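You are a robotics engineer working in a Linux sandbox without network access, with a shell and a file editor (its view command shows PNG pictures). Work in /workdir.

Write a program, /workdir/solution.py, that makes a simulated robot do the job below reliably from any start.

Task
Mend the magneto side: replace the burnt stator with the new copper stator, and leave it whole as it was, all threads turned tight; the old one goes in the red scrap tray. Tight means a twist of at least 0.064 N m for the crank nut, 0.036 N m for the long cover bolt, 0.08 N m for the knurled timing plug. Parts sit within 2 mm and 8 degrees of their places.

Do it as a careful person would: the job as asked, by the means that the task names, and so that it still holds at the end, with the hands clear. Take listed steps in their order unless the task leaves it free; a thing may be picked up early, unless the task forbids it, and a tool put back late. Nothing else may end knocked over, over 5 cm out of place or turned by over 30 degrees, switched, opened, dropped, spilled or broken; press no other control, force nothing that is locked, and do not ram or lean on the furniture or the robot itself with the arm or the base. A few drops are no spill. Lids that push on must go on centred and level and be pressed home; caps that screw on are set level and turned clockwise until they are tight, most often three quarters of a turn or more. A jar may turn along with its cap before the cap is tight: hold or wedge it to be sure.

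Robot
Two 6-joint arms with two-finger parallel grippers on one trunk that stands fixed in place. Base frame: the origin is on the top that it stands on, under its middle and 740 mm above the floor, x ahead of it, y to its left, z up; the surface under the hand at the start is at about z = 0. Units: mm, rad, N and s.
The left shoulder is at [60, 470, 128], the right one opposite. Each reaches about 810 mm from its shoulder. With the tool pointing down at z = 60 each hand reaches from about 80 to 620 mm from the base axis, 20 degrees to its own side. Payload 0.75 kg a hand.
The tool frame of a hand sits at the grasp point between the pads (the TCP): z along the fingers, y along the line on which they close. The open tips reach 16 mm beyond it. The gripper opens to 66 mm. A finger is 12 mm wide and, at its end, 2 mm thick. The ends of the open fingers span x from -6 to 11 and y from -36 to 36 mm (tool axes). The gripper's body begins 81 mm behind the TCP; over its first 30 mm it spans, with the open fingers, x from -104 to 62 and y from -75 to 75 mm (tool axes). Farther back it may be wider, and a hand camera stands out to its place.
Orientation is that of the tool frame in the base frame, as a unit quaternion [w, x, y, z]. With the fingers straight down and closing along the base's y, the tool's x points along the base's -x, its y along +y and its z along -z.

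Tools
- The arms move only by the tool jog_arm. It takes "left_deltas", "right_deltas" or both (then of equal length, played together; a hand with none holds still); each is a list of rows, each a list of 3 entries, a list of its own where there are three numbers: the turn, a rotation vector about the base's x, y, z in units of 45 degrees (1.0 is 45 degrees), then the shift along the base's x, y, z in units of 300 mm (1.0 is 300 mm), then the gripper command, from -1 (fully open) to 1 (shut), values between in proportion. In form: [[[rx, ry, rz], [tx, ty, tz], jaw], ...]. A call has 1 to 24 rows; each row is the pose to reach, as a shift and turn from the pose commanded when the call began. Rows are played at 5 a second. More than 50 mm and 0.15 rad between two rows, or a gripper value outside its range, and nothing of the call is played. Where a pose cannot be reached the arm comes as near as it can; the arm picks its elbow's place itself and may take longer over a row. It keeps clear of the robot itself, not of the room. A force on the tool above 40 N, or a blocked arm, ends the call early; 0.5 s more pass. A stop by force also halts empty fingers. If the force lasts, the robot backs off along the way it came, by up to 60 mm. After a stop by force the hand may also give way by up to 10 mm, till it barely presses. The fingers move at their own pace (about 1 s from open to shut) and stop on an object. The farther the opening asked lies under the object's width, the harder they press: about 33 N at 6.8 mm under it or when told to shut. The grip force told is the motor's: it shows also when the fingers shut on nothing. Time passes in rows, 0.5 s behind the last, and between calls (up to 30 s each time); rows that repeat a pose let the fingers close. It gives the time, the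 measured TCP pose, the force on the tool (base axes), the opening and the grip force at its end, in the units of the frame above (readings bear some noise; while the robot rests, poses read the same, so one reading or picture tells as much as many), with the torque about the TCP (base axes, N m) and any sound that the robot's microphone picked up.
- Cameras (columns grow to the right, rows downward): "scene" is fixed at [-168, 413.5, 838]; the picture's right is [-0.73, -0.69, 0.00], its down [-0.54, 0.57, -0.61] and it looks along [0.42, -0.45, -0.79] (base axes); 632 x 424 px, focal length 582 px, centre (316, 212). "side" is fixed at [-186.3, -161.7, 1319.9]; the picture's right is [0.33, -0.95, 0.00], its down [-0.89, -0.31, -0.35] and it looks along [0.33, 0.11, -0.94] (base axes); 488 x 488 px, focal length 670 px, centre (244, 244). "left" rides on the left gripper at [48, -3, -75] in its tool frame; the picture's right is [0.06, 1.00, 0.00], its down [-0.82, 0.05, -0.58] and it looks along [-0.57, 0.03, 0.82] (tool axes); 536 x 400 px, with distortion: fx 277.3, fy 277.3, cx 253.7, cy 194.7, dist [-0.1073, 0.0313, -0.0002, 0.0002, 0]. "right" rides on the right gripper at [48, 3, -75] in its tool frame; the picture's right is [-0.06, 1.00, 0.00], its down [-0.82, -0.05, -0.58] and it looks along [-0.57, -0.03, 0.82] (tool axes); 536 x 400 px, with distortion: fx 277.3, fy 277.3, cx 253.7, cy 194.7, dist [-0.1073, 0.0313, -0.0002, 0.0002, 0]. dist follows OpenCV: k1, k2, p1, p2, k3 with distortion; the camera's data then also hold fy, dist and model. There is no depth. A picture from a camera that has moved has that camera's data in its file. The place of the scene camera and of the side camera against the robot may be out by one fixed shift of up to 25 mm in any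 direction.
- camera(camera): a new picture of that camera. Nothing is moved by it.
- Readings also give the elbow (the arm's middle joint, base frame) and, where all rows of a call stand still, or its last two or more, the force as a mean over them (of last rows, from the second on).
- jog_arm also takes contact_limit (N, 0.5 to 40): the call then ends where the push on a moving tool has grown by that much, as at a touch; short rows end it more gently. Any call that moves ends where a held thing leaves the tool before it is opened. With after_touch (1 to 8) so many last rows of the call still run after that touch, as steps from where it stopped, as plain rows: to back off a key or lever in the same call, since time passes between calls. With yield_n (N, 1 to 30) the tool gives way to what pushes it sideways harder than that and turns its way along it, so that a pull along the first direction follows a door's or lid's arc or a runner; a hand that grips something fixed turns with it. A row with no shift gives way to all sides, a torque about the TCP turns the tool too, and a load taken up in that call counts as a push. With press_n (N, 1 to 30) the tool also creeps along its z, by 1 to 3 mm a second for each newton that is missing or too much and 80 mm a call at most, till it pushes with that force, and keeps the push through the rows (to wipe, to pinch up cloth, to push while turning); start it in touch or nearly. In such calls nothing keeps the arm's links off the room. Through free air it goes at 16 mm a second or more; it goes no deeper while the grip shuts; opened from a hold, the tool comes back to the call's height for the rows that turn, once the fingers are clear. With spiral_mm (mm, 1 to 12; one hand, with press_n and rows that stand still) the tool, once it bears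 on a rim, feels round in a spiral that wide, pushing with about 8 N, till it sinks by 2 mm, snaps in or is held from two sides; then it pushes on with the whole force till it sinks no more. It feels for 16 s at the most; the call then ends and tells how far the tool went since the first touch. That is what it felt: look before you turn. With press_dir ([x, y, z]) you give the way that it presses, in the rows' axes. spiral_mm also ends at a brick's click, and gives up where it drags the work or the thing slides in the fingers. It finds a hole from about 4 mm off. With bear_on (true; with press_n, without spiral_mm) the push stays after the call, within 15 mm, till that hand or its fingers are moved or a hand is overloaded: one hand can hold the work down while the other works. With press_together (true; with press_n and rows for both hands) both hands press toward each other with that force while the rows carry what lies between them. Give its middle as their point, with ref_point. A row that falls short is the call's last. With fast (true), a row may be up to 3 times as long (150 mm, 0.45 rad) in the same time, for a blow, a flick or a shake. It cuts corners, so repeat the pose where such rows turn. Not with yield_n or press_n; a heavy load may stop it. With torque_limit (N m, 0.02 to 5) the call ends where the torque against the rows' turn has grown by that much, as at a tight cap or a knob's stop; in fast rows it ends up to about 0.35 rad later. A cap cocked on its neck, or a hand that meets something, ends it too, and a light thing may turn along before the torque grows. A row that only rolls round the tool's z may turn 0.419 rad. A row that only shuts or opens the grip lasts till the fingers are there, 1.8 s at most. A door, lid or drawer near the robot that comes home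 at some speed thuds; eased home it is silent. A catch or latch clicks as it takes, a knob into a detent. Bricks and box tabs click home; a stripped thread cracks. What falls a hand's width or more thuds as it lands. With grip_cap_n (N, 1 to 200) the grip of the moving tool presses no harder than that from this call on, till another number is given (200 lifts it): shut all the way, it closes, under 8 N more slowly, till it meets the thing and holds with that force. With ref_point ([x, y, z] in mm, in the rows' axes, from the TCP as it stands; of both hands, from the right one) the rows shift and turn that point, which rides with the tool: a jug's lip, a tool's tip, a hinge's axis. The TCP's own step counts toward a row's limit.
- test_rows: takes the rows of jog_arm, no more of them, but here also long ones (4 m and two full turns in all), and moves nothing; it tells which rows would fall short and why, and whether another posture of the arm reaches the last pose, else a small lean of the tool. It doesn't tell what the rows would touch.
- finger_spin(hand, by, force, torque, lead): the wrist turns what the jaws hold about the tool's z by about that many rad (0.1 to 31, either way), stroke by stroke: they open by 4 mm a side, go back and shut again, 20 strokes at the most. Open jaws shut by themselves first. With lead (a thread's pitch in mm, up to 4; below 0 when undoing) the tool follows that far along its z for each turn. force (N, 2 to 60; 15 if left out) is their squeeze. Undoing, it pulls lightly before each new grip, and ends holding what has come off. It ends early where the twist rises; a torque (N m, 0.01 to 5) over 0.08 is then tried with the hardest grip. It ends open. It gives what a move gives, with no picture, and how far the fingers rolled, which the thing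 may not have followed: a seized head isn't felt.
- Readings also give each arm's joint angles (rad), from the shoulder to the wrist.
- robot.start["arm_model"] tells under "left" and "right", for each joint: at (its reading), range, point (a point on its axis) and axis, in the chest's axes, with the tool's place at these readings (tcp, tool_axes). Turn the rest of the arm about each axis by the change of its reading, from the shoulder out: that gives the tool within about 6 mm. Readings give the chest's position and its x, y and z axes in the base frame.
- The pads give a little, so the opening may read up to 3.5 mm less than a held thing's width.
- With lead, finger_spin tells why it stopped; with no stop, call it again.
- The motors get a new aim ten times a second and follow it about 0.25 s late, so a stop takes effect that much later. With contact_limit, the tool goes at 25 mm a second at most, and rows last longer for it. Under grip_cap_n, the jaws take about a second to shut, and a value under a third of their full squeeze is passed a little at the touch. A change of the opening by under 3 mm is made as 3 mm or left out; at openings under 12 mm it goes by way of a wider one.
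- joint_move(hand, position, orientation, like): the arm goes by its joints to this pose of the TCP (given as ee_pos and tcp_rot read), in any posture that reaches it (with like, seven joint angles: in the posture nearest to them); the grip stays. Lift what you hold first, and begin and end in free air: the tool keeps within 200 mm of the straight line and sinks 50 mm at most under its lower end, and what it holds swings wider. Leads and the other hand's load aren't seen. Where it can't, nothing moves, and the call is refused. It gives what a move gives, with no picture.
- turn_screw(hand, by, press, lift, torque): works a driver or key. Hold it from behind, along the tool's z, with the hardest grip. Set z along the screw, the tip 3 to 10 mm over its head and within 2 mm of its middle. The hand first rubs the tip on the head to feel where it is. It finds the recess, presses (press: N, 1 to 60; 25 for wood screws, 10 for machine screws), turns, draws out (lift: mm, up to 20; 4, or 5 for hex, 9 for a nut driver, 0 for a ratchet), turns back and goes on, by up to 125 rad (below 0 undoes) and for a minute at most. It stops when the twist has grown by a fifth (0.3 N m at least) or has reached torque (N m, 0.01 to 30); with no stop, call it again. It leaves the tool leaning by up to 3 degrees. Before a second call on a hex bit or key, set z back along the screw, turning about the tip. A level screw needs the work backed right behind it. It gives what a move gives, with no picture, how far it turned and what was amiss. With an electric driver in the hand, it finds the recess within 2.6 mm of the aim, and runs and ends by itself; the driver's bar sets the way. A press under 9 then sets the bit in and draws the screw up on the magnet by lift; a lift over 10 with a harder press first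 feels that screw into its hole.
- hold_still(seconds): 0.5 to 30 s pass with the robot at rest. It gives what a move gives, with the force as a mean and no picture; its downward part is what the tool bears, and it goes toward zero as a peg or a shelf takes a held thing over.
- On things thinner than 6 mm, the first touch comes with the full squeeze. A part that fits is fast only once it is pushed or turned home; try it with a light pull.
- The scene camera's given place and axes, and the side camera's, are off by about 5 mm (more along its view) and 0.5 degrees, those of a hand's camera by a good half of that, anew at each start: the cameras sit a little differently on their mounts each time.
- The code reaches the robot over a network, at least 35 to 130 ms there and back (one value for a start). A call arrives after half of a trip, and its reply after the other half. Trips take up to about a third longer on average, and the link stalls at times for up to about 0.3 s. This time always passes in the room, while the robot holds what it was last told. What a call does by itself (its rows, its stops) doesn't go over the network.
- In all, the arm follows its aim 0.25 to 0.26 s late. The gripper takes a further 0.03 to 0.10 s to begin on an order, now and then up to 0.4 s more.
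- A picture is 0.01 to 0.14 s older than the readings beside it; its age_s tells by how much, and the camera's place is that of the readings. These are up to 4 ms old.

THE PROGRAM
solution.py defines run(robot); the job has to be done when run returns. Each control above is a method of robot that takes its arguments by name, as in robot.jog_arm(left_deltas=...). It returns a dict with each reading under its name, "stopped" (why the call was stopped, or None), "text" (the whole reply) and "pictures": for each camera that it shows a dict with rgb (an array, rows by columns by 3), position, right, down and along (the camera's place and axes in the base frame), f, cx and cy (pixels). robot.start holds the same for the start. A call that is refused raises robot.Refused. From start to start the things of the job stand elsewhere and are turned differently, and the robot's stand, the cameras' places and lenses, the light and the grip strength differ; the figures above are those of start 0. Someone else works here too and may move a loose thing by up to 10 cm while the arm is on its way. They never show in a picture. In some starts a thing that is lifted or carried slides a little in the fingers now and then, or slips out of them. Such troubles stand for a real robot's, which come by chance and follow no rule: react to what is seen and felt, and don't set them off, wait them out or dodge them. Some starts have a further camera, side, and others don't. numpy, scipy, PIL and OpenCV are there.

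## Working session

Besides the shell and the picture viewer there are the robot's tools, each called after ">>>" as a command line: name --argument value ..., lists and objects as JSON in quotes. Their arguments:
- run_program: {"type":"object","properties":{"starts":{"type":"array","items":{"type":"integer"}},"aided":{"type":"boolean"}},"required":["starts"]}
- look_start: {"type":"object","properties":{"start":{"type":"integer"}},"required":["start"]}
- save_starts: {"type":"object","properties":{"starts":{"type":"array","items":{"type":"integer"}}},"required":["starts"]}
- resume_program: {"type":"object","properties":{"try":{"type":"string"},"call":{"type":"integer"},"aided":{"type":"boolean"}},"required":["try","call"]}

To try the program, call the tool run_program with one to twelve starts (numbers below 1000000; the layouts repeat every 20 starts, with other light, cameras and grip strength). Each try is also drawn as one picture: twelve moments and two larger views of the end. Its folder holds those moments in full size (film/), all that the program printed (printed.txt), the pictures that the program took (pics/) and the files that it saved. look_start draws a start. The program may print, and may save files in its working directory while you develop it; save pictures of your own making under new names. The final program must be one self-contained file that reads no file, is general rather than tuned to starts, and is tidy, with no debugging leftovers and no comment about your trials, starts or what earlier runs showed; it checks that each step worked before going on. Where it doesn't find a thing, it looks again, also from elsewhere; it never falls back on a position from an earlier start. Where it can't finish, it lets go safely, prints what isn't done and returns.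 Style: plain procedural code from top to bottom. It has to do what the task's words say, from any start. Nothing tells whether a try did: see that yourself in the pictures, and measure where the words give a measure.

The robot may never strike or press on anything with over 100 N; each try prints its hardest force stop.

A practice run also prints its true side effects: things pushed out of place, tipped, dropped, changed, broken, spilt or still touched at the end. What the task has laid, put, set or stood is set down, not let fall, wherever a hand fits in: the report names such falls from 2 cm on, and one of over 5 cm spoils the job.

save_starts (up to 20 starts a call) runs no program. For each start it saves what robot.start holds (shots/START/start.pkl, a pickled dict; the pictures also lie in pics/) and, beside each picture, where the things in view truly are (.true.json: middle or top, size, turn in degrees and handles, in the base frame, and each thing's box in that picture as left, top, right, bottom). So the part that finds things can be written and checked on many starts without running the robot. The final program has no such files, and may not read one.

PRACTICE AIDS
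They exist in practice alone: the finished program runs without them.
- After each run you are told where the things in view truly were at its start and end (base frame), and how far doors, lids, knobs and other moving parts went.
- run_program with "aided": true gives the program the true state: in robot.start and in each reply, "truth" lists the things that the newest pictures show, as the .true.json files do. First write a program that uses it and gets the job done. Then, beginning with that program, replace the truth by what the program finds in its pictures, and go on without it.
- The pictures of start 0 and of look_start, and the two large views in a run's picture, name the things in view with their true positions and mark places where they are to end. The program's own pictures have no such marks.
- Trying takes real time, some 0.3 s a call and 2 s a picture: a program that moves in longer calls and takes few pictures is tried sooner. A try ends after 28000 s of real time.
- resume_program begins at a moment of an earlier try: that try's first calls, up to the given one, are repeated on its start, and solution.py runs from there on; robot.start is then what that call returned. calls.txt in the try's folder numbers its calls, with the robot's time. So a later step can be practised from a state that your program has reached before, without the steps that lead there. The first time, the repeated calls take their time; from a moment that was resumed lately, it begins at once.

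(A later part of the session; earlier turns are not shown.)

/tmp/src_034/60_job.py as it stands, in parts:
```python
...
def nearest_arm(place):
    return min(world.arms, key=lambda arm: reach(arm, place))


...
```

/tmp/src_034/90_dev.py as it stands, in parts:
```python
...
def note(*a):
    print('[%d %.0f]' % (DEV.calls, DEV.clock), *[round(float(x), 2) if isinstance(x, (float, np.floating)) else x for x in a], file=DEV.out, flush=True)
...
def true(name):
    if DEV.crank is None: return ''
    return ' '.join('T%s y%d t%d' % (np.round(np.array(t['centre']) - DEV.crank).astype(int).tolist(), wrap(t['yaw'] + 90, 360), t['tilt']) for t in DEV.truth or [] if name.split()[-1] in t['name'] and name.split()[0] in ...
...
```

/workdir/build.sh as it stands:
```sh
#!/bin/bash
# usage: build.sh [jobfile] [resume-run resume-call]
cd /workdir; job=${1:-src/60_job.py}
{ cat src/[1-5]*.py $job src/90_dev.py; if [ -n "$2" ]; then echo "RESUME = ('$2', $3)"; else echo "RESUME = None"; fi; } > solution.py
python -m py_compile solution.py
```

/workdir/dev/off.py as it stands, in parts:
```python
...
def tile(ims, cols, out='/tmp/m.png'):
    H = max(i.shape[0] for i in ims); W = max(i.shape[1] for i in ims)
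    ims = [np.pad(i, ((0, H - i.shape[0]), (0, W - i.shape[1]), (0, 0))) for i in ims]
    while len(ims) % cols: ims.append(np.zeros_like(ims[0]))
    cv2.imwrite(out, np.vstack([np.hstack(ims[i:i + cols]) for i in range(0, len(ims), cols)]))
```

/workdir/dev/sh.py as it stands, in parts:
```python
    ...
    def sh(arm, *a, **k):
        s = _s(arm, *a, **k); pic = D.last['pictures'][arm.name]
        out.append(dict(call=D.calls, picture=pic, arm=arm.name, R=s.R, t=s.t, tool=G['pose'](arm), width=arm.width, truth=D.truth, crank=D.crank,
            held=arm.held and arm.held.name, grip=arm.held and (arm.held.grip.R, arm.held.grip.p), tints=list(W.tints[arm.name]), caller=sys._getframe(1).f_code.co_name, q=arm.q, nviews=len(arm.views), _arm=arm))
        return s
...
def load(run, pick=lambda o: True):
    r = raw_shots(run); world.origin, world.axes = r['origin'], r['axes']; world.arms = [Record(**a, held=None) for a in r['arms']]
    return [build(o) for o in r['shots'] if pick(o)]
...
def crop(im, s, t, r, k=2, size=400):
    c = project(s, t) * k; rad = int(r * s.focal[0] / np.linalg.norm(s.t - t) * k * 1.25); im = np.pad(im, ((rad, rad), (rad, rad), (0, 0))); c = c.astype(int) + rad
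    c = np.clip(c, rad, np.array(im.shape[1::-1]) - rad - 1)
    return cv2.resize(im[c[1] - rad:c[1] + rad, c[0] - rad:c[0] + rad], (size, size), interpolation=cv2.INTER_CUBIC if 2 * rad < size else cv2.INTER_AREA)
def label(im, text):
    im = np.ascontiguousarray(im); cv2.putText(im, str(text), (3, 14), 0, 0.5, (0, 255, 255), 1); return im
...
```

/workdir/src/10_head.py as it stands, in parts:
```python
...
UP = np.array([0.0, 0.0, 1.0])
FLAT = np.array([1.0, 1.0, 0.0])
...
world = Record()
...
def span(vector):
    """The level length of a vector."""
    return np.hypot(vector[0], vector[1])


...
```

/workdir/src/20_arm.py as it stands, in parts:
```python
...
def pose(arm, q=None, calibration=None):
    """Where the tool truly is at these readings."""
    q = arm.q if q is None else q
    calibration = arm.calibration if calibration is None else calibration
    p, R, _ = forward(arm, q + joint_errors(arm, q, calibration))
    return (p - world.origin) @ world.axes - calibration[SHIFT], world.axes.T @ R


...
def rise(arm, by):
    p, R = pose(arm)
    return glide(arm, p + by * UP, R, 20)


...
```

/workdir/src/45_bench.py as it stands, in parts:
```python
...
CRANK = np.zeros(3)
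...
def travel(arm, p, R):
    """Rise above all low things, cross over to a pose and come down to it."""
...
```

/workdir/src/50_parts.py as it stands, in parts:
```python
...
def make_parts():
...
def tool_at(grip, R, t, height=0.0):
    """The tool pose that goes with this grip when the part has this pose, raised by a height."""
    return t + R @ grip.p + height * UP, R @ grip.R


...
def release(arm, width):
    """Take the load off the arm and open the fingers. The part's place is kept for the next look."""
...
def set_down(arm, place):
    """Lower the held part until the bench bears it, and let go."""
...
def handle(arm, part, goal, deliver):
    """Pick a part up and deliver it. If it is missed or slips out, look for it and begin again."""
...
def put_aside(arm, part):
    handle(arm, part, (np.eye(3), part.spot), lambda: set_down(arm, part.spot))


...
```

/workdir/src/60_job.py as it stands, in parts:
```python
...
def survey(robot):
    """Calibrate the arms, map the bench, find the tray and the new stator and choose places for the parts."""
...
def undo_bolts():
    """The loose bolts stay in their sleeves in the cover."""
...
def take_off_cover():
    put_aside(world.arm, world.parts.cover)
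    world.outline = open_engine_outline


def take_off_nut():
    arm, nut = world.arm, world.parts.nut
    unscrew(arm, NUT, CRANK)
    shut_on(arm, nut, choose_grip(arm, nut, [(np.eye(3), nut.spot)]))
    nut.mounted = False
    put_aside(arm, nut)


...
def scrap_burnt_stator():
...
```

```bash
cd /workdir; for r in runs/039_*; do echo "== $r"; grep "LOST\|STOP\|MISS\|STUCK\|REFUSED" $r/log.txt | cut -c1-200 | head -8; done; echo; sed -n '/take off the washer/,$p' runs/039_start211/log.txt | cut -c1-190 | head -70
```

```text
== runs/039_start200
== runs/039_start202
== runs/039_start203
== runs/039_start205
== runs/039_start207
[348 614] STOP stopped in row 5 (right hand): the held thing left the tool; the commanded pose is now the measured one
[349 615] LOST the washer left the fingers [  10.92 -238.14   30.84] T[7, -243, 2] y-2 t0
[480 806] LOST the copper stator does not go into its place as it is held [-170.64 -155.46   52.7 ] T[-166, -156, 8] y-179 t0
== runs/039_start210
[685 1135] LOST the cover does not go into its place as it is held [ 198.62 -416.82  115.77] T[200, -409, 34] y-7 t0
== runs/039_start211
[381 662] STOP stopped in row 5 (right hand): the held thing left the tool; the commanded pose is now the measured one
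[382 663] LOST the washer left the fingers [  54.   -124.15  135.3 ] T[25, -51, 57] y-135 t154
[460 818] STUCK the washer was not found
== runs/039_start212
== runs/039_start214
[701 1150] STOP stopped in row 12 (left hand): the held thing left the tool; the commanded pose is now the measured one
== runs/039_start215
== runs/039_start216
[476 802] STOP stopped in row 4 (left hand): the held thing left the tool; the commanded pose is now the measured one
[477 803] LOST the flywheel left the fingers [-212.94  176.98  130.25] T[-224, 180, 19] y0 t0
== runs/039_start219
[519 852] LOST the copper stator does not go into its place as it is held [-106.64 -305.99   53.94] T[-103, -302, 8] y-1 t0

[349 619] == take off the washer
[354 626] sight right 16 171 0.96 [ 0.11 -0.2   0.06] [ 0.07 -0.03  0.11]
[367 644] shut washer 27.7 [  0.85   2.29 110.29] T[0, 0, 96] y1 t0
[378 658] shut washer 22.3 [  0.63   2.6  112.  ] T[0, 0, 96] y8 t0
[380 660] lifted washer [  1.55   2.5  132.65] T[1, 0, 116] y8 t0
[381 662] STOP stopped in row 5 (right hand): the held thing left the tool; the commanded pose is now the measured one
[382 663] LOST the washer left the fingers [  54.   -124.15  135.3 ] T[25, -51, 57] y-135 t154
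[390 673]  guess washer 0.72 [ -75.6  -105.41   -0.71] -0.0 0.16 0.14 False 0.0
[390 673]  guess washer 0.71 [-98.89   6.36  -0.44] -0.1 0.41 0.41 False 0.0
[390 673]  guess washer 0.71 [  27.35 -104.26   -0.53] -2.3 0.36 0.36 False 0.0
[390 673]  guess washer 0.72 [  28.09 -117.21   50.49] 0.0 0.2 0.2 False 0.0
[390 673]  guess washer 0.57 [ 75.62 -31.96  50.21] 0.0 0.21 0.21 False 0.0
[393 679]  guess washer 0.88 [ -67.93 -147.12   -0.05] 0.1 0.14 0.14 False 0.0
[393 679]  guess washer 0.71 [ 89.6  -29.81   0.15] -0.0 0.21 0.21 False 0.0
[393 679]  guess washer 0.68 [  36.24 -153.89   -0.79] -0.6 0.29 0.29 False 0.0
[393 679]  guess washer 0.55 [ 75.97 -34.32  51.14] 0.0 0.14 0.14 False 0.0
[393 679]  guess washer 0.38 [ 233.32 -271.23   56.46] 0.0 0.14 0.14 False 0.0
[393 679]  guess washer 0.33 [ 182.98 -275.47   55.61] -0.0 0.2 0.2 False 0.0
[396 688]  guess washer 0.69 [ -15.55 -124.73   -0.52] 0.8 0.34 0.34 False 0.0
[396 688]  guess washer 0.67 [56.   -7.58 -0.24] 15.3 0.53 0.46 False 0.0
[396 688]  guess washer 0.64 [-119.14  -14.4    -0.59] -0.0 0.29 0.29 False 0.0
[396 688]  guess washer 0.82 [   3.38 -126.8    51.24] -0.0 0.18 0.18 False 0.01
[396 688]  guess washer 0.57 [-77.51 -40.74  51.57] 0.0 0.3 0.3 False 0.0
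[396 688]  guess washer 0.5 [ -55.95 -127.81   50.52] -0.0 0.27 0.27 False 0.0
[396 688]  guess washer 0.35 [-32.63  -0.12  80.71] -0.0 0.32 0.32 False 0.0
[396 688]  guess washer 0.33 [-50.05 -52.07  81.35] 0.0 0.23 0.23 False 0.0
[396 688]  guess washer 0.32 [ -7.53 -36.01  80.55] 0.0 0.25 0.25 False 0.0
[400 696]  guess washer 0.66 [75.03  8.76 -0.66] -0.4 0.23 0.23 False 0.0
[400 696]  guess washer 0.58 [ 72.54 -71.05  -0.49] -0.3 0.21 0.21 False 0.0
[400 696]  guess washer 0.51 [ 221.42 -119.38   -0.87] 0.0 0.12 0.12 False 0.0
[400 696]  guess washer 0.52 [ 69.17 -95.59  51.07] 0.0 0.16 0.16 False 0.0
[400 696]  guess washer 0.5 [ 74.   -31.66  50.56] 0.2 0.2 0.2 False 0.0
[400 696]  guess washer 0.4 [55.68  1.45 50.61] -0.0 0.18 0.14 False 0.0
[402 700]  guess washer 0.84 [63.79 14.64 -0.25] 17.4 0.8 0.8 True 0.0
[402 700]  guess washer 0.73 [-87.27 -80.82  -0.64] -0.0 0.23 0.2 False 0.0
[402 700]  guess washer 0.5 [ 180.09 -237.68   -0.05] 0.0 0.29 0.29 False 0.0
[402 700]  guess washer 0.36 [-82.76 238.81   4.97] -0.0 0.32 0.23 False 0.0
[402 700]  guess washer 0.35 [-62.98 257.72   5.11] 0.0 0.38 0.38 False 0.0
[402 700]  guess washer 0.34 [-52.16 188.35   3.83] 0.0 0.27 0.27 False 0.0
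[402 700]  guess washer 0.51 [ 71.92 -96.58  51.39] 0.0 0.16 0.16 False 0.0
[402 700]  guess washer 0.51 [ -64.06 -110.92   51.67] 0.0 0.15 0.14 False 0.0
[402 700]  guess washer 0.49 [ 73.39 -28.58  50.4 ] 0.0 0.3 0.3 False 0.0
[402 700]  guess washer 0.41 [31.35 18.36 81.35] -0.0 0.27 0.27 False 0.0
[402 700]  guess washer 0.35 [ 36.4  -13.59  80.14] -0.0 0.16 0.16 False 0.0
[402 700] found washer [63.79 14.64 -0.25] 17.4 T[25, -51, 57] y-135 t154
[406 708]  again [-0.6   1.66 -0.06] 17.4 0.04 0.04
[412 718]  guess washer 0.71 [-97.98  66.82   0.26] -0.0 0.32 0.32 False 0.0
[412 718]  guess washer 0.7 [ 82.75 -29.34  -0.54] 0.4 0.29 0.29 False 0.0
[412 718]  guess washer 0.61 [72.28 79.65  0.15] 0.0 0.18 0.18 False 0.0
[412 718]  guess washer 0.55 [ 1.8  -2.04 94.11] -0.0 0.29 0.29 False 0.0
[412 718]  guess washer 0.59 [-73.5   42.56  50.5 ] -0.1 0.36 0.36 False 0.0
[412 718]  guess washer 0.47 [-13.64  15.13  51.35] 0.0 0.2 0.2 False 0.0
[412 718]  guess washer 0.46 [ 73.43 -39.81  50.71] 0.0 0.2 0.2 False 0.0
[412 718]  guess washer 0.57 [-0.42 13.16 81.09] 0.0 0.05 0.05 False 0.0
[412 718]  guess washer 0.42 [32.78 -9.11 80.56] 0.0 0.11 0.11 False 0.0
[412 718]  guess washer 0.39 [-31.81  17.17  81.04] 0.0 0.09 0.09 False 0.0
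[412 718]  guess washer 0.57 [  2.15   2.05 101.56] -0.0 0.11 0.11 False 0.0
[414 723]  guess washer 0.77 [ -53.34 -168.62    0.5 ] -0.0 0.12 0.12 False 0.0
[414 723]  guess washer 0.66 [ 93.41 -49.09  -0.01] -0.0 0.32 0.32 False 0.0
[414 723]  guess washer 0.65 [-78.07 -54.35  -0.43] -0.0 0.32 0.32 False 0.0
[414 723]  guess washer 0.45 [ 1.33 -1.97 94.1 ] 0.0 0.07 0.07 False 0.0
[414 723]  guess washer 0.54 [11.19 -3.3  50.86] 0.0 0.12 0.12 False 0.0
[414 723]  guess washer 0.52 [-74.48 -85.57  50.84] 0.0 0.18 0.18 False 0.0
[414 723]  guess washer 0.49 [ 8.68 -0.39 81.21] 0.0 0.12 0.13 False 0.0
[414 723]  guess washer 0.38 [-35.28 -15.91  81.  ] 0.0 0.04 0.04 False 0.0
[414 723]  guess washer 0.37 [30.   -0.34 80.25] -0.0 0.04 0.04 False 0.0
[414 723]  guess washer 0.48 [  0.7   -1.39 100.81] -0.0 0.05 0.05 False 0.0
[417 732]  guess washer 0.69 [  -7.71 -159.82   -0.24] 0.0 0.25 0.25 False 0.0
[417 732]  guess washer 0.61 [ 59.87 -31.96  -0.37] 0.2 0.43 0.43 False 0.0
[417 732]  guess washer 0.59 [48.9  73.6   0.41] 0.0 0.43 0.43 False 0.0
```

```bash
cd /workdir; cat dev/sh.py dev/trace.py dev/rd.py | head -120; ls runs/039_start211 runs/039_start211/film | head -40
```

```text
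exec(open('/workdir/dev/off.py').read()); load_src()
def raw_shots(run):
    """replay a run with its own program and keep each hand picture with its pose"""
    os.makedirs('/tmp/shots', exist_ok=True); cache = f'/tmp/shots/{run}.pkl'
    if os.path.exists(cache): return pickle.load(open(cache, 'rb'))
    G = {}; exec(compile(open(f'/workdir/runs/{run}/solution.py').read(), run, 'exec'), G)
    out = []; _s = G['shoot']; D = G['DEV']; D.out = open('/dev/null', 'w'); W = G['world']
    def sh(arm, *a, **k):
        s = _s(arm, *a, **k); pic = D.last['pictures'][arm.name]
        out.append(dict(call=D.calls, picture=pic, arm=arm.name, R=s.R, t=s.t, tool=G['pose'](arm), width=arm.width, truth=D.truth, crank=D.crank,
            held=arm.held and arm.held.name, grip=arm.held and (arm.held.grip.R, arm.held.grip.p), tints=list(W.tints[arm.name]), caller=sys._getframe(1).f_code.co_name, q=arm.q, nviews=len(arm.views), _arm=arm))
        return s
    G['shoot'] = sh; _m = G['map_bench']
    def mb(*a, **k):
        for o in out: o['R'], o['t'] = G['lens_pose'](o['_arm'], o['q'], o['_arm'].calibration); o['tool'] = G['pose'](o['_arm'], o['q']); o['survey'] = True
        return _m(*a, **k)
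    G['map_bench'] = mb
    try: G['real_run'](G['DevRobot'](None, (run, 10**6)))
    except G['DevEnd']: pass
    for o in out: del o['_arm']
    res = dict(shots=out, origin=W.origin, axes=W.axes, arms=[{k: v for k, v in vars(a).items() if k != 'held'} for a in W.arms])
    pickle.dump(res, open(cache, 'wb')); return res
def build(o):
    world.tints = {o['arm']: list(o['tints'])}
    s = make_shot(o['picture'], o['arm'], o['R'], o['t'], False); s.width = o['width']; s.tool = o['tool']; mask_fingers(s, *o['tool'], 7 if o['nviews'] > 5 else 21)
    s.truth, s.call, s.caller, s.held, s.grip, s.crank, s.q, s.rgb = o['truth'], o['call'], o['caller'], o['held'], o['grip'], o['crank'], o['q'], np.array(o['picture']['rgb'], np.uint8)
    s.survey = o.get('survey', False); s.arm = [a for a in world.arms if a.name == o['arm']][0]; s.name = str(s.call)
    return s
def load(run, pick=lambda o: True):
    r = raw_shots(run); world.origin, world.axes = r['origin'], r['axes']; world.arms = [Record(**a, held=None) for a in r['arms']]
    return [build(o) for o in r['shots'] if pick(o)]
def tru(s, name):
    t = [t for t in s.truth if name in t['name'] and 'centre' in t]
    return (np.array(t[0]['centre']) - s.crank, (t[0]['yaw'] + 90) * DEG) if t else None
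def crop(im, s, t, r, k=2, size=400):
    c = project(s, t) * k; rad = int(r * s.focal[0] / np.linalg.norm(s.t - t) * k * 1.25); im = np.pad(im, ((rad, rad), (rad, rad), (0, 0))); c = c.astype(int) + rad
    c = np.clip(c, rad, np.array(im.shape[1::-1]) - rad - 1)
    return cv2.resize(im[c[1] - rad:c[1] + rad, c[0] - rad:c[0] + rad], (size, size), interpolation=cv2.INTER_CUBIC if 2 * rad < size else cv2.INTER_AREA)
def label(im, text):
    im = np.ascontiguousarray(im); cv2.putText(im, str(text), (3, 14), 0, 0.5, (0, 255, 255), 1); return im
I3 = np.eye(3)
"""replay a run with its own program; keep after each call the believed tool and held-part pose"""
import pickle, os, sys, numpy as np
def trace(run):
    os.makedirs('/tmp/trace', exist_ok=True); cache = f'/tmp/trace/{run}.pkl'
    if os.path.exists(cache): return pickle.load(open(cache, 'rb'))
    G = {}; exec(compile(open(f'/workdir/runs/{run}/solution.py').read(), run, 'exec'), G)
    out = []; D = G['DEV']; D.out = open('/dev/null', 'w'); W = G['world']; _t = G['take_readings']
    def tr(reply):
        _t(reply); f = sys._getframe(1); stack = []
        while f: stack.append(f.f_code.co_name); f = f.f_back
        row = dict(call=D.calls, stack=stack[1:-4], stopped=reply.get('stopped'), truth=D.truth, crank=D.crank)
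        for a in W.arms:
            p, R = G['pose'](a); row[a.name] = dict(p=p, R=R, q=a.q.copy(), aim=getattr(a, 'aim', None), width=a.width, force=reply[a.name + '_force'], held=a.held and a.held.name, grip=a.held and (a.held.grip.R, a.held.grip.p))
        out.append(row)
    G['take_readings'] = tr
    try: G['real_run'](G['DevRobot'](None, (run, 10**6)))
    except G['DevEnd']: pass
    pickle.dump(out, open(cache, 'wb')); return out
if __name__ == '__main__':
    for r in sys.argv[1:]: trace(os.path.basename(r))
import sys,pickle,numpy as np
np.set_printoptions(precision=1,suppress=True,linewidth=200)
run,arm,a,b=sys.argv[1],sys.argv[2],int(sys.argv[3]),int(sys.argv[4]); name=sys.argv[5] if len(sys.argv)>5 else None
with open(f'/workdir/runs/{run}/rec.pkl','rb') as f:
    for i in range(b+1):
        try: n,k,r=pickle.load(f)
        except EOFError: break
        if i>=a and 'refused' not in r:
            t=[(np.round(t['centre']).astype(int).tolist(),round(t['yaw']),round(t['tilt'])) for t in r.get('truth',[]) if name and name in t['name'] and 'centre' in t]
            if arm+'_ee_pos' in r: print(i,n,len(k.get(arm+'_deltas',[])),r['clock'],np.array(r[arm+'_ee_pos']),'F',np.array(r[arm+'_force']),'w',r[arm+'_grip_width'],r[arm+'_grip_force'],(r['stopped'] or '')[:40],*t)
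            else: print(i,n,*t)
runs/039_start211:
calls.txt
film
film.png
log.txt
pics
printed.txt
rec.pkl
solution.py

runs/039_start211/film:
00_0s.png
01_37s.png
02_67s.png
03_112s.png
04_148s.png
05_206s.png
06_255s.png
07_355s.png
08_442s.png
09_614s.png
10_723s.png
11_829s.png
```

```bash
cd /workdir; python dev/rd.py 039_start211 right 364 390 washer | head -40; cat dev/off.py | head -60; cat > /tmp/w/a1.py <<'E'
exec(open('/workdir/dev/sh.py').read())
S = load('039_start211', lambda o: 383 <= o['call'] <= 404)
ims = []
for s in S:
    im = cv2.resize(s.rgb, None, fx=2, fy=2, interpolation=cv2.INTER_CUBIC)
    ims.append(label(crop(im, s, np.array([25, -51, 57.]), 50), s.call))
tile(ims[:6], 3)
E
python /tmp/w/a1.py | head
```

```text
364 jog_arm 4 639.9 [195.3  13.3 108.7] F [ 0.3  0.6 -1.5] w 36.0 0.1  ([195, 10, 96], -90, 0)
365 jog_arm 4 641.3 [195.5  13.3 110.9] F [0.7 3.7 0.6] w 36.0 0.0  ([195, 10, 96], -90, 0)
366 jog_arm 4 642.7 [195.2  13.  109.2] F [-1.2 -5.  -2.2] w 36.0 0.0  ([195, 10, 96], -90, 0)
367 jog_arm 1 643.7 [194.9  12.9 109.4] F [-1.5 -5.6 -0.1] w 27.7 33.0  ([195, 10, 96], -89, 0)
368 jog_arm 1 644.7 [194.9  12.9 109.5] F [-0.4 -3.8 -2.2] w 35.6 0.2  ([195, 10, 96], -88, 0)
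369 jog_arm 1 645.5 [194.9  12.9 109.6] F [-0.1 -3.3 -1.1] w 35.6 0.0  ([195, 10, 96], -88, 0)
370 jog_arm 3 646.7 [195.5  14.6 124.4] F [-1.2 -3.3 -4.3] w 35.6 0.1  ([195, 10, 96], -88, 0)
371 jog_arm 4 648.2 [195.3  13.4 125.8] F [ -4.9 -14.7  -4. ] w 35.6 0.1  ([195, 10, 96], -88, 0)
372 jog_arm 3 649.4 [196.4  12.7 109.5] F [1.6 4.4 3.2] w 35.6 0.1  ([195, 10, 96], -88, 0)
373 jog_arm 4 650.8 [196.6  13.1 108.1] F [ 4.3 16.5  1.2] w 35.6 0.1  ([195, 10, 96], -88, 0)
374 jog_arm 4 652.2 [196.1  13.3 109.6] F [ 3.4  8.  -0.1] w 35.6 0.1  ([195, 10, 96], -88, 0)
375 jog_arm 4 653.6 [195.5  13.  109.8] F [ 2.   7.1 -0.4] w 35.6 0.1  ([195, 10, 96], -88, 0)
376 jog_arm 4 655.0 [195.3  13.9 111.5] F [ 3.7 11.1  1. ] w 35.6 0.0  ([195, 10, 96], -88, 0)
377 jog_arm 4 656.4 [194.6  13.  111.3] F [0.9 2.1 2.1] w 35.6 0.0  ([195, 10, 96], -88, 0)
378 jog_arm 1 657.6 [194.7  13.2 111.2] F [1.5 1.5 2.3] w 22.3 33.0  ([195, 10, 96], -82, 0)
379 jog_arm 4 659.2 [195.   14.  127.4] F [ 2.   4.6 -1.5] w 22.3 33.1  ([195, 11, 112], -82, 0)
380 jog_arm 3 660.4 [195.6  13.  131.8] F [ 0.8  3.3 -3. ] w 22.3 33.4  ([196, 10, 116], -82, 0)
381 jog_arm 9 662.4 [ 248.2 -113.4  134.4] F [-0.8 -0.1  1. ] w 0.0 25.7 stopped in row 5 (right hand): the held  ([220, -41, 57], 135, 154)
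382 joint_move 0 663.2 [ 248.2 -113.4  134.5] F [-0.4 -0.2 -0.2] w 0.0 25.7  ([220, -41, 57], 135, 154)
383 joint_move 0 664.0 [ 248.3 -113.4  134.5] F [-0.1 -0.3  0.1] w 0.0 25.8  ([220, -41, 57], 135, 154)
384 jog_arm 1 666.0 [ 248.3 -113.4  134.5] F [0.5 0.8 0.2] w 65.9 0.0  ([220, -41, 57], 135, 154)
385 jog_arm 4 667.5 [ 247.4 -114.7  153.7] F [-0.1 -1.2 -4.9] w 65.9 0.1  ([220, -41, 57], 135, 154)
386 jog_arm 1 668.3 [ 248.1 -115.1  153.8] F [-1.1 -0.3 -3.5] w 65.9 0.0  ([220, -41, 57], 135, 154)
387 jog_arm 4 669.9 [ 248.9 -115.5  179. ] F [-0.4  0.2 -3.3] w 65.9 0.0  ([220, -41, 57], 135, 154)
388 jog_arm 5 671.5 [ 243.2 -130.5  179.2] F [3.6 7.6 1.3] w 65.9 0.1  ([220, -41, 57], 135, 154)
389 jog_arm 3 672.8 [ 242.5 -131.   155.7] F [ 0.2 -0.6  1.9] w 65.9 0.1  ([220, -41, 57], 135, 154)
390 camera ([220, -41, 57], 135, 154)
import os; os.environ['OMP_NUM_THREADS']='1'; os.environ['OPENBLAS_NUM_THREADS']='1'
import glob, sys, pickle, json, time
def load_src(job=None):
    for f in sorted(glob.glob('/workdir/src/[1-5]*.py')) + [job or '/workdir/src/60_job.py', '/workdir/src/90_dev.py']:
        exec(compile(open(f).read(), f, 'exec'), globals())
    DEV.out = sys.stdout
def replay(name, upto=10**6):
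    try: real_run(DevRobot(None, (name, upto)))
    except DevEnd: pass
def draw(shot, outline, R, t, k=2, im=None):
    if im is None:
        im = np.clip(shot.channels @ np.linalg.inv(CHANNELS.T) * 255, 0, 255).astype(np.uint8)[:, :, ::-1]
        im = (im * (0.7 + 0.3 * shot.clear[..., None])).astype(np.uint8); im = cv2.resize(im, None, fx=k, fy=k, interpolation=cv2.INTER_CUBIC)
    P, N, T, C = outline((shot.t - t) @ R); e, a, seen, found = find_edges(shot, P @ R.T + t, N @ R.T, T @ R.T, C, 2); uv = project(shot, P @ R.T + t)
    good = found & (np.linalg.norm(e - uv, axis=1) < 1)
    for p, s, g in zip(uv, seen, good):
        if s: cv2.circle(im, tuple(np.round((p + .5) * k - .5).astype(int).tolist()), 1, (255, 0, 255) if g else (0, 0, 255), -1 if g else 1)
    return im
def tile(ims, cols, out='/tmp/m.png'):
    H = max(i.shape[0] for i in ims); W = max(i.shape[1] for i in ims)
    ims = [np.pad(i, ((0, H - i.shape[0]), (0, W - i.shape[1]), (0, 0))) for i in ims]
    while len(ims) % cols: ims.append(np.zeros_like(ims[0]))
    cv2.imwrite(out, np.vstack([np.hstack(ims[i:i + cols]) for i in range(0, len(ims), cols)]))
Stopped because the washer was not found. Not done: take off the washer; take off the flywheel; put the burnt stator in the scrap tray; fit the copper stator; refit the flywheel; refit the washer; refit and tighten the crank nut; refit the cover; tighten the cover bolts; tighten the timing plug
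```

View /tmp/m.png

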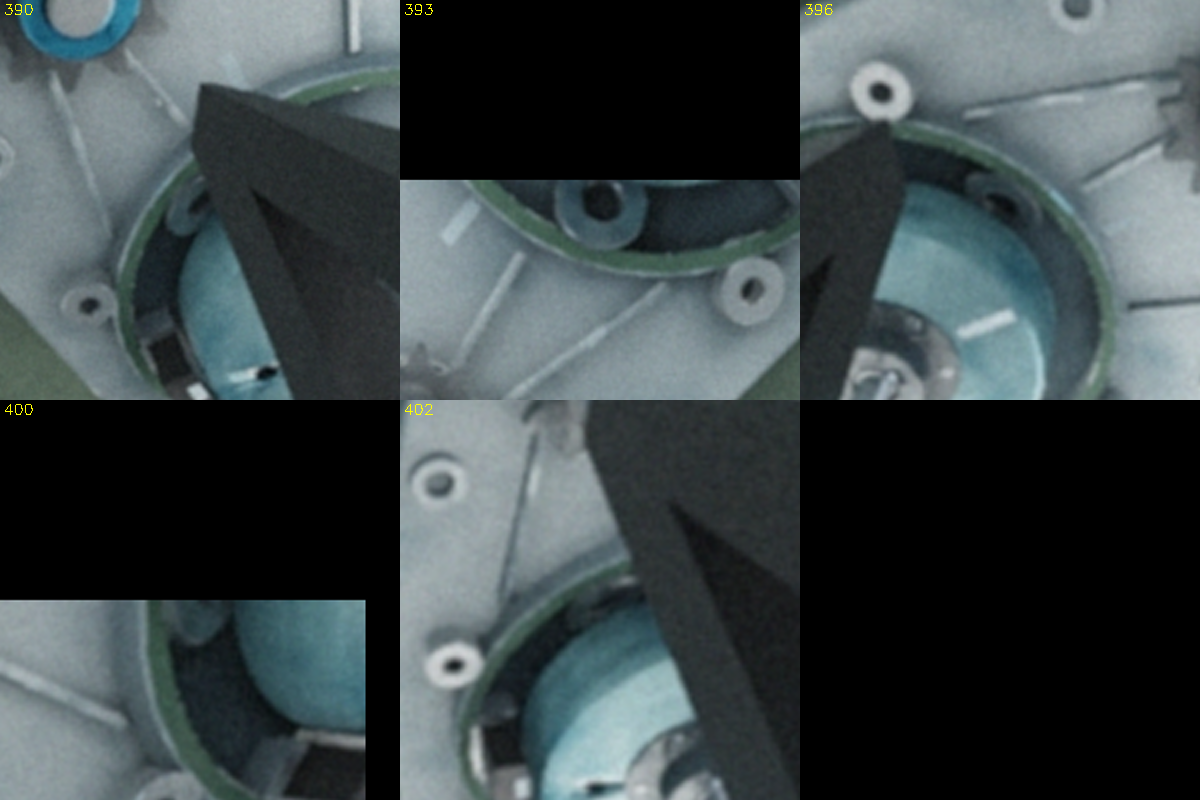

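```bash
cd /workdir; echo 207; sed -n '/fit the copper/,/refit the flywheel/p' runs/039_start207/log.txt | grep -v guess | cut -c1-170 | head -30; echo 219;  sed -n '/fit the copper/,/refit the flywheel/p' runs/039_start219/log.txt | grep -v guess | cut -c1-170 | head -30; echo 210; sed -n '/refit the cover/,/tighten the cover/p' runs/039_start210/log.txt | grep -v guess | cut -c1-170 | head -30; echo 214; grep -B4 -A5 STOP runs/039_start214/log.txt | cut -c1-170;  sed -n '/put the burnt/,/fit the copper/p' runs/039_start214/log.txt | grep -v guess | cut -c1-170 | tail -4
```

```text
207
[438 734] == fit the copper stator
[446 750] sight right 13 135 0.89 [0.01 0.39 0.21] [ 0.09 -0.01 -0.11]
[450 755]  askew copper stator [ 0.   0.  63.5] [0. 0. 0.] 0.0 0.0
[452 762]  askew copper stator [-0.   -5.3  62.66] [ 0.83 -0.03  0.08] 0.25 0.01
[452 762] found copper stator [-170.08 -160.61   -0.87] -103.2 T[-170, -162, 8] y77 t0
[455 768]  again [-0.02 -1.07  1.37] -103.1 0.71 0.71
[458 771]  again [-0.01 -0.45  0.13] -102.9 0.67 0.66
[465 785] shut copper stator 56.8 [-166.18 -161.38   21.65] T[-166, -165, 8] y78 t0
[466 785]  hold copper stator [ 0.13 -0.04  0.03] [ 0.    0.01 -0.81] 0.29 0.26 T[-166, -165, 8] y78 t0
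[470 793]  hold copper stator [0.45 0.61 0.48] [-0.48 -0.64  0.08] 0.4 0.35 T[4, 6, 126] y-180 t1
[470 793] lifted copper stator [ -0.38   4.61 139.15] T[4, 6, 126] y-180 t1
[477 803] down copper stator 1.1 T[-166, -156, 8] y-179 t0
[480 806] LOST the copper stator does not go into its place as it is held [-170.64 -155.46   52.7 ] T[-166, -156, 8] y-179 t0
[486 814]  askew copper stator [ 0.   0.  63.5] [0. 0. 0.] 0.0 0.0
[488 820]  askew copper stator [-0.32 -4.79 62.06] [ 6.23  0.13 -0.49] 0.07 0.0
[488 820] found copper stator [-165.67 -154.98   -0.87] -178.0 T[-166, -156, 8] y-179 t0
[492 831]  again [-0.38 -1.18  1.52] -179.5 0.75 0.75
[495 833]  again [-0.3   0.18  0.04] -179.2 0.72 0.71
[497 840] shut copper stator 56.8 [-170.17 -156.55   21.66] T[-165, -155, 8] y-179 t0
[498 840]  hold copper stator [-0.02 -0.43  0.17] [-0.   -0.01 -0.47] 0.7 0.62 T[-165, -155, 8] y-179 t0
[502 849]  hold copper stator [ 0.4   0.11 -0.12] [ 0.21 -0.03 -0.49] 0.57 0.5 T[0, 1, 125] y1 t0
[504 852]  over copper stator [ 4.36  0.76 97.29] T[0, 0, 84] y0 t1
[507 855]  rests copper stator 10.7 [ 4.22  0.89 90.81] T[0, 0, 78] y0 t2
[509 857]  hold copper stator [-0.03  0.02 -0.24] [-0.21  0.28  0.47] 0.63 0.56 T[1, 0, 93] y0 t2
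[514 863]  over copper stator [ 4.54  0.6  98.69] T[0, 0, 86] y0 t2
[520 871]  rests copper stator 0.6 [ 4.26  0.89 80.45] T[0, 0, 67] y0 t1
[521 872]  press 8 [ 4.16  0.75 80.49] [-0.2, 1.1, 13.5] T[0, 0, 67] y0 t1
[522 874] heard: snap
[522 874]  press 12 [ 4.05  0.74 79.6 ] [1.4, 4.0, 20.2] T[0, 0, 66] y0 t0
[527 878]  lies copper stator [-0.43 -0.17  0.74] [-0.62  0.47 -0.11] 0.74 0.74 T[0, 0, 66] y0 t0
219
[457 750] == fit the copper stator
[465 765] sight right 9 154 1.0 [0.15 0.14 0.04] [0.12 0.01 0.05]
[478 787]  askew copper stator [ 7.79  1.05 65.19] [ 5.07 -4.77  0.14] 0.45 0.45
[480 791]  askew copper stator [ 0.   0.  63.5] [0. 0. 0.] 0.0 0.0
[483 796] found copper stator [-104.2  -305.58    0.3 ] -164.3 T[-104, -306, 8] y-163 t0
[486 802]  again [-0.31 -1.14  0.  ] -163.0 0.76 0.76
[494 811]  again [ 0.06 -0.53 -0.04] -163.3 0.78 0.77
[501 824] shut copper stator 57.6 [-103.28 -301.22   20.87] T[-104, -305, 8] y-164 t0
[502 824]  hold copper stator [-0.41  0.13  0.34] [0.  0.  0.7] 0.74 0.65 T[-104, -305, 8] y-164 t0
[507 835]  hold copper stator [ 0.72 -0.84  0.44] [0.46 4.57 0.91] 0.42 0.38 T[-1, 1, 125] y-1 t9
[507 835] lifted copper stator [ -3.34  -4.89 139.09] T[-1, 1, 125] y-1 t9
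[516 848] down copper stator 2.4 T[-104, -302, 9] y-1 t2
[519 852] LOST the copper stator does not go into its place as it is held [-106.64 -305.99   53.94] T[-103, -302, 8] y-1 t0
[523 854] found copper stator [-103.97 -302.46    0.34] -0.3 T[-103, -302, 8] y-1 t0
[525 860]  again [ 0.16 -0.25 -0.22] -0.4 0.78 0.78
[528 862]  again [-0.02 -0.11  0.34] -0.3 0.78 0.77
[530 869] shut copper stator 57.1 [-106.6  -298.52   20.99] T[-103, -302, 8] y-1 t0
[531 869]  hold copper stator [-0.18 -0.04  0.26] [-0.   -0.01 -0.13] 0.76 0.67 T[-103, -302, 8] y-1 t0
[535 875]  hold copper stator [ 0.88 -0.2   0.31] [0.35 4.89 0.8 ] 0.65 0.57 T[0, 0, 125] y-1 t5
[541 883]  over copper stator [-3.1   2.59 97.36] T[0, 0, 84] y0 t1
[546 889]  rests copper stator 0.9 [-3.1   3.04 81.45] T[0, 0, 68] y0 t1
[547 891]  press 8 [-3.18  3.01 80.96] [-2.4, -7.0, 9.5] T[0, 0, 67] y0 t1
[548 892]  press 12 [-3.22  2.72 80.64] [-1.6, -2.6, 17.2] T[0, 0, 67] y0 t1
[549 894] heard: snap
[549 894]  press 15 [-3.15  2.57 79.9 ] [0.5, 3.0, 25.6] T[0, 0, 66] y0 t0
[554 898]  lies copper stator [-0.15  0.05  0.04] [0.61 0.23 0.22] 0.8 0.8 T[0, 0, 66] y0 t0
[554 898] == refit the flywheel
210
[639 1059] == refit the cover
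[644 1067] found cover [ 195.34 -420.71   -0.05] 0.5 T[198, -412, 34] y0 t0
[647 1071]  again [-0.07  0.18 -0.03] 0.6 0.94 0.7
[650 1074]  again [ 0.02  0.04 -0.13] 0.5 0.89 0.61
[655 1081] shut cover 28.4 [ 197.38 -419.56   85.21] T[198, -412, 34] y0 t0
[656 1081]  hold cover [ 0.14 -0.11  0.48] [-0.    0.02 -0.1 ] 0.8 0.43 T[198, -412, 34] y0 t0
[660 1090]  hold cover [ 0.49 -0.    0.21] [-0.04  0.82 -0.1 ] 0.91 0.49 T[1, 8, 164] y0 t0
[666 1098]  over cover [  0.91   0.81 161.32] T[-1, 8, 109] y0 t0
[667 1100]  rests cover 4.2 [  1.35   1.44 149.93] T[2, 13, 100] y-5 t5
[670 1108]  hold cover [-1.73  1.12 -2.25] [-0.93 -1.35  4.01] 0.49 0.26 T[1, 13, 120] y-5 t4
[674 1118] lifted cover [  1.74   2.05 215.41] T[1, 13, 165] y-6 t5
[682 1132] down cover 0.7 T[200, -408, 36] y-7 t1
[685 1135] LOST the cover does not go into its place as it is held [ 198.62 -416.82  115.77] T[200, -409, 34] y-7 t0
[691 1142] found cover [ 196.55 -418.49   -0.18] -7.2 T[200, -409, 34] y-7 t0
[694 1146]  again [0.25 0.12 0.04] -6.9 0.98 0.75
[697 1148]  again [-0.06  0.31  0.06] -7.1 0.88 0.6
[702 1155] shut cover 28.4 [ 199.09 -417.13   84.82] T[200, -410, 34] y-8 t0
[703 1155]  hold cover [ 0.49 -0.2   0.09] [0.   0.05 0.1 ] 0.91 0.49 T[200, -410, 34] y-8 t0
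[707 1164]  hold cover [ 0.36 -0.05  0.17] [ 0.1   0.38 -0.  ] 0.96 0.51 T[-3, 8, 164] y0 t0
[716 1177]  over cover [  2.19   0.74 160.08] T[0, 8, 109] y0 t0
[717 1178]  rests cover 0.5 [  2.33   0.47 145.75] T[-1, 8, 95] y0 t1
[722 1183]  lies cover [-0.31 -0.9   0.13] [0.04 0.05 0.  ] 0.95 0.71 T[-1, 8, 94] y0 t0
[722 1183] == tighten the cover bolts
214
[646 1036]  rests cover 0.4 [  1.43  -1.23 145.4 ] T[-1, 9, 94] y0 t0
[651 1041]  lies cover [-0.44  0.24 -0.11] [-0.11  0.02 -1.  ] 0.84 0.61 T[-1, 9, 94] y0 t0
[651 1041] == tighten the cover bolts
[654 1044] sight left 15 120 0.77 [-0.01  0.11 -0.04] [-0.3  -0.18 -0.03]
[701 1150] STOP stopped in row 12 (left hand): the held thing left the tool; the commanded pose is now the measured one
[714 1167]  twist 0.12 0.1 9.2 140.59
[715 1168]  twist 0.2 0.13 9.2 140.49
[716 1169] tight cover bolt left -0.3 T[71, -37, 94] y-173 t0 T[-3, 80, 88] y115 t0 T[-68, -42, 94] y-153 t0
[723 1178] sight left 16 139 0.87 [-0.52 -0.21 -0.26] [-0.05 -0.12  0.16]
[770 1278]  twist 0.12 0.06 9.0 63.73
[392 661] lifted burnt stator [ -3.22  -2.5  136.63] T[0, 0, 123] y0 t1
[395 665] tray [-57.74 230.37   0.  ] 0.36 T[-56, 237, 11] y18 t0
[402 673] down burnt stator 1.0 T[-56, 235, 12] y0 t0
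[407 677] == fit the copper stator
```

```bash
cd /workdir; cat > dev/drop_hook.py <<'E'
# ==== experiment: let go of the held part on its way, as a stand-in for a slip, and see whether it is picked up again
import zlib
HOOK = Record(at=None, rng=None)
plain_call = call
def call(control, **k):
    arm = [a for a in getattr(world, 'arms', []) if a.held and a.name + '_deltas' in k]
    if HOOK.at is None or control != 'jog_arm' or not arm: return plain_call(control, **k)
    arm = arm[0]; key = arm.name + '_deltas'; rows = k[key]; p0 = pose(arm)[0]
    beyond = [i for i, r in enumerate(rows) if span(p0 + np.array(r[1]) * 300 @ world.axes) > HOOK.at]
    if not beyond: return plain_call(control, **k)
    HOOK.at = None; i = beyond[0]; wide = float(np.clip(1 - (arm.width + 9) / 33, -1, 1))
    rows = rows[:i + 2]
    for r in rows[i:]: r[2] = wide
    plain_call(control, **{key: rows})
    still = [[0, 0, 0], [0, 0, 0]]
    plain_call('jog_arm', **{key: [still + [wide]] * 3})
    reply = plain_call('jog_arm', **{key: [still + [1.0]]})
    note('DROP', arm.held.name, pose(arm)[0], true(arm.held.name))
    return {**reply, 'stopped': 'dropped'}

def drop_test(arm, part, count):
    try:
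        for i in range(count):
            def deliver():
                if tries[0]:
                    tries[0] = 0
                    travel(arm, *tool_at(part.grip, np.eye(3), CRANK, 118 + part.overhang))
                    HOOK.at = HOOK.rng.uniform(5, 150) if HOOK.rng.random() < 0.8 else HOOK.rng.uniform(150, 0.9 * span(target))
                    travel(arm, *tool_at(part.grip, np.eye(3), target, 118 + part.overhang))
                    HOOK.at = None
                set_down(arm, part.spot * FLAT + (4 * UP if 'burnt' in part.name else 0))
            tries = [1]
            target = part.spot * FLAT
            handle(arm, part, (np.eye(3), part.spot), deliver)
            note('RECOVERED', part.name, true(part.name))
    except (Stuck, world.robot.Refused) as trouble:
        note('FAILED', part.name, trouble, true(part.name)); HOOK.at = None
        release(arm, 66); rise(arm, 30)
        return False
    return True

def run(robot):
    world.parts = parts = make_parts()
    seed = zlib.crc32(repr(robot.start['left_ee_pos']).encode()); HOOK.rng = np.random.default_rng(seed)
    try:
        survey(robot); undo_bolts(); take_off_cover(); arm = world.arm
        if seed % 4 == 0 and not drop_test(arm, parts.cover, 4): return
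        take_off_nut(); drop_test(arm, parts.nut, 4)
        put_aside(arm, parts.washer); drop_test(arm, parts.washer, 4)
        put_aside(arm, parts.flywheel)
        if seed % 4 in (1, 2) and not drop_test(arm, parts.flywheel, 4): return
        scrap_burnt_stator(); drop_test(nearest_arm(parts.copper.t), parts.copper, 4)
        drop_test(arm, parts.flywheel, 4)
    except (Stuck, Lost, robot.Refused) as trouble:
        note('STUCK', trouble)

E
cat src/60_job.py dev/drop_hook.py > dev/job_drop.py; ./build.sh dev/job_drop.py
```

```text
(no output)
```

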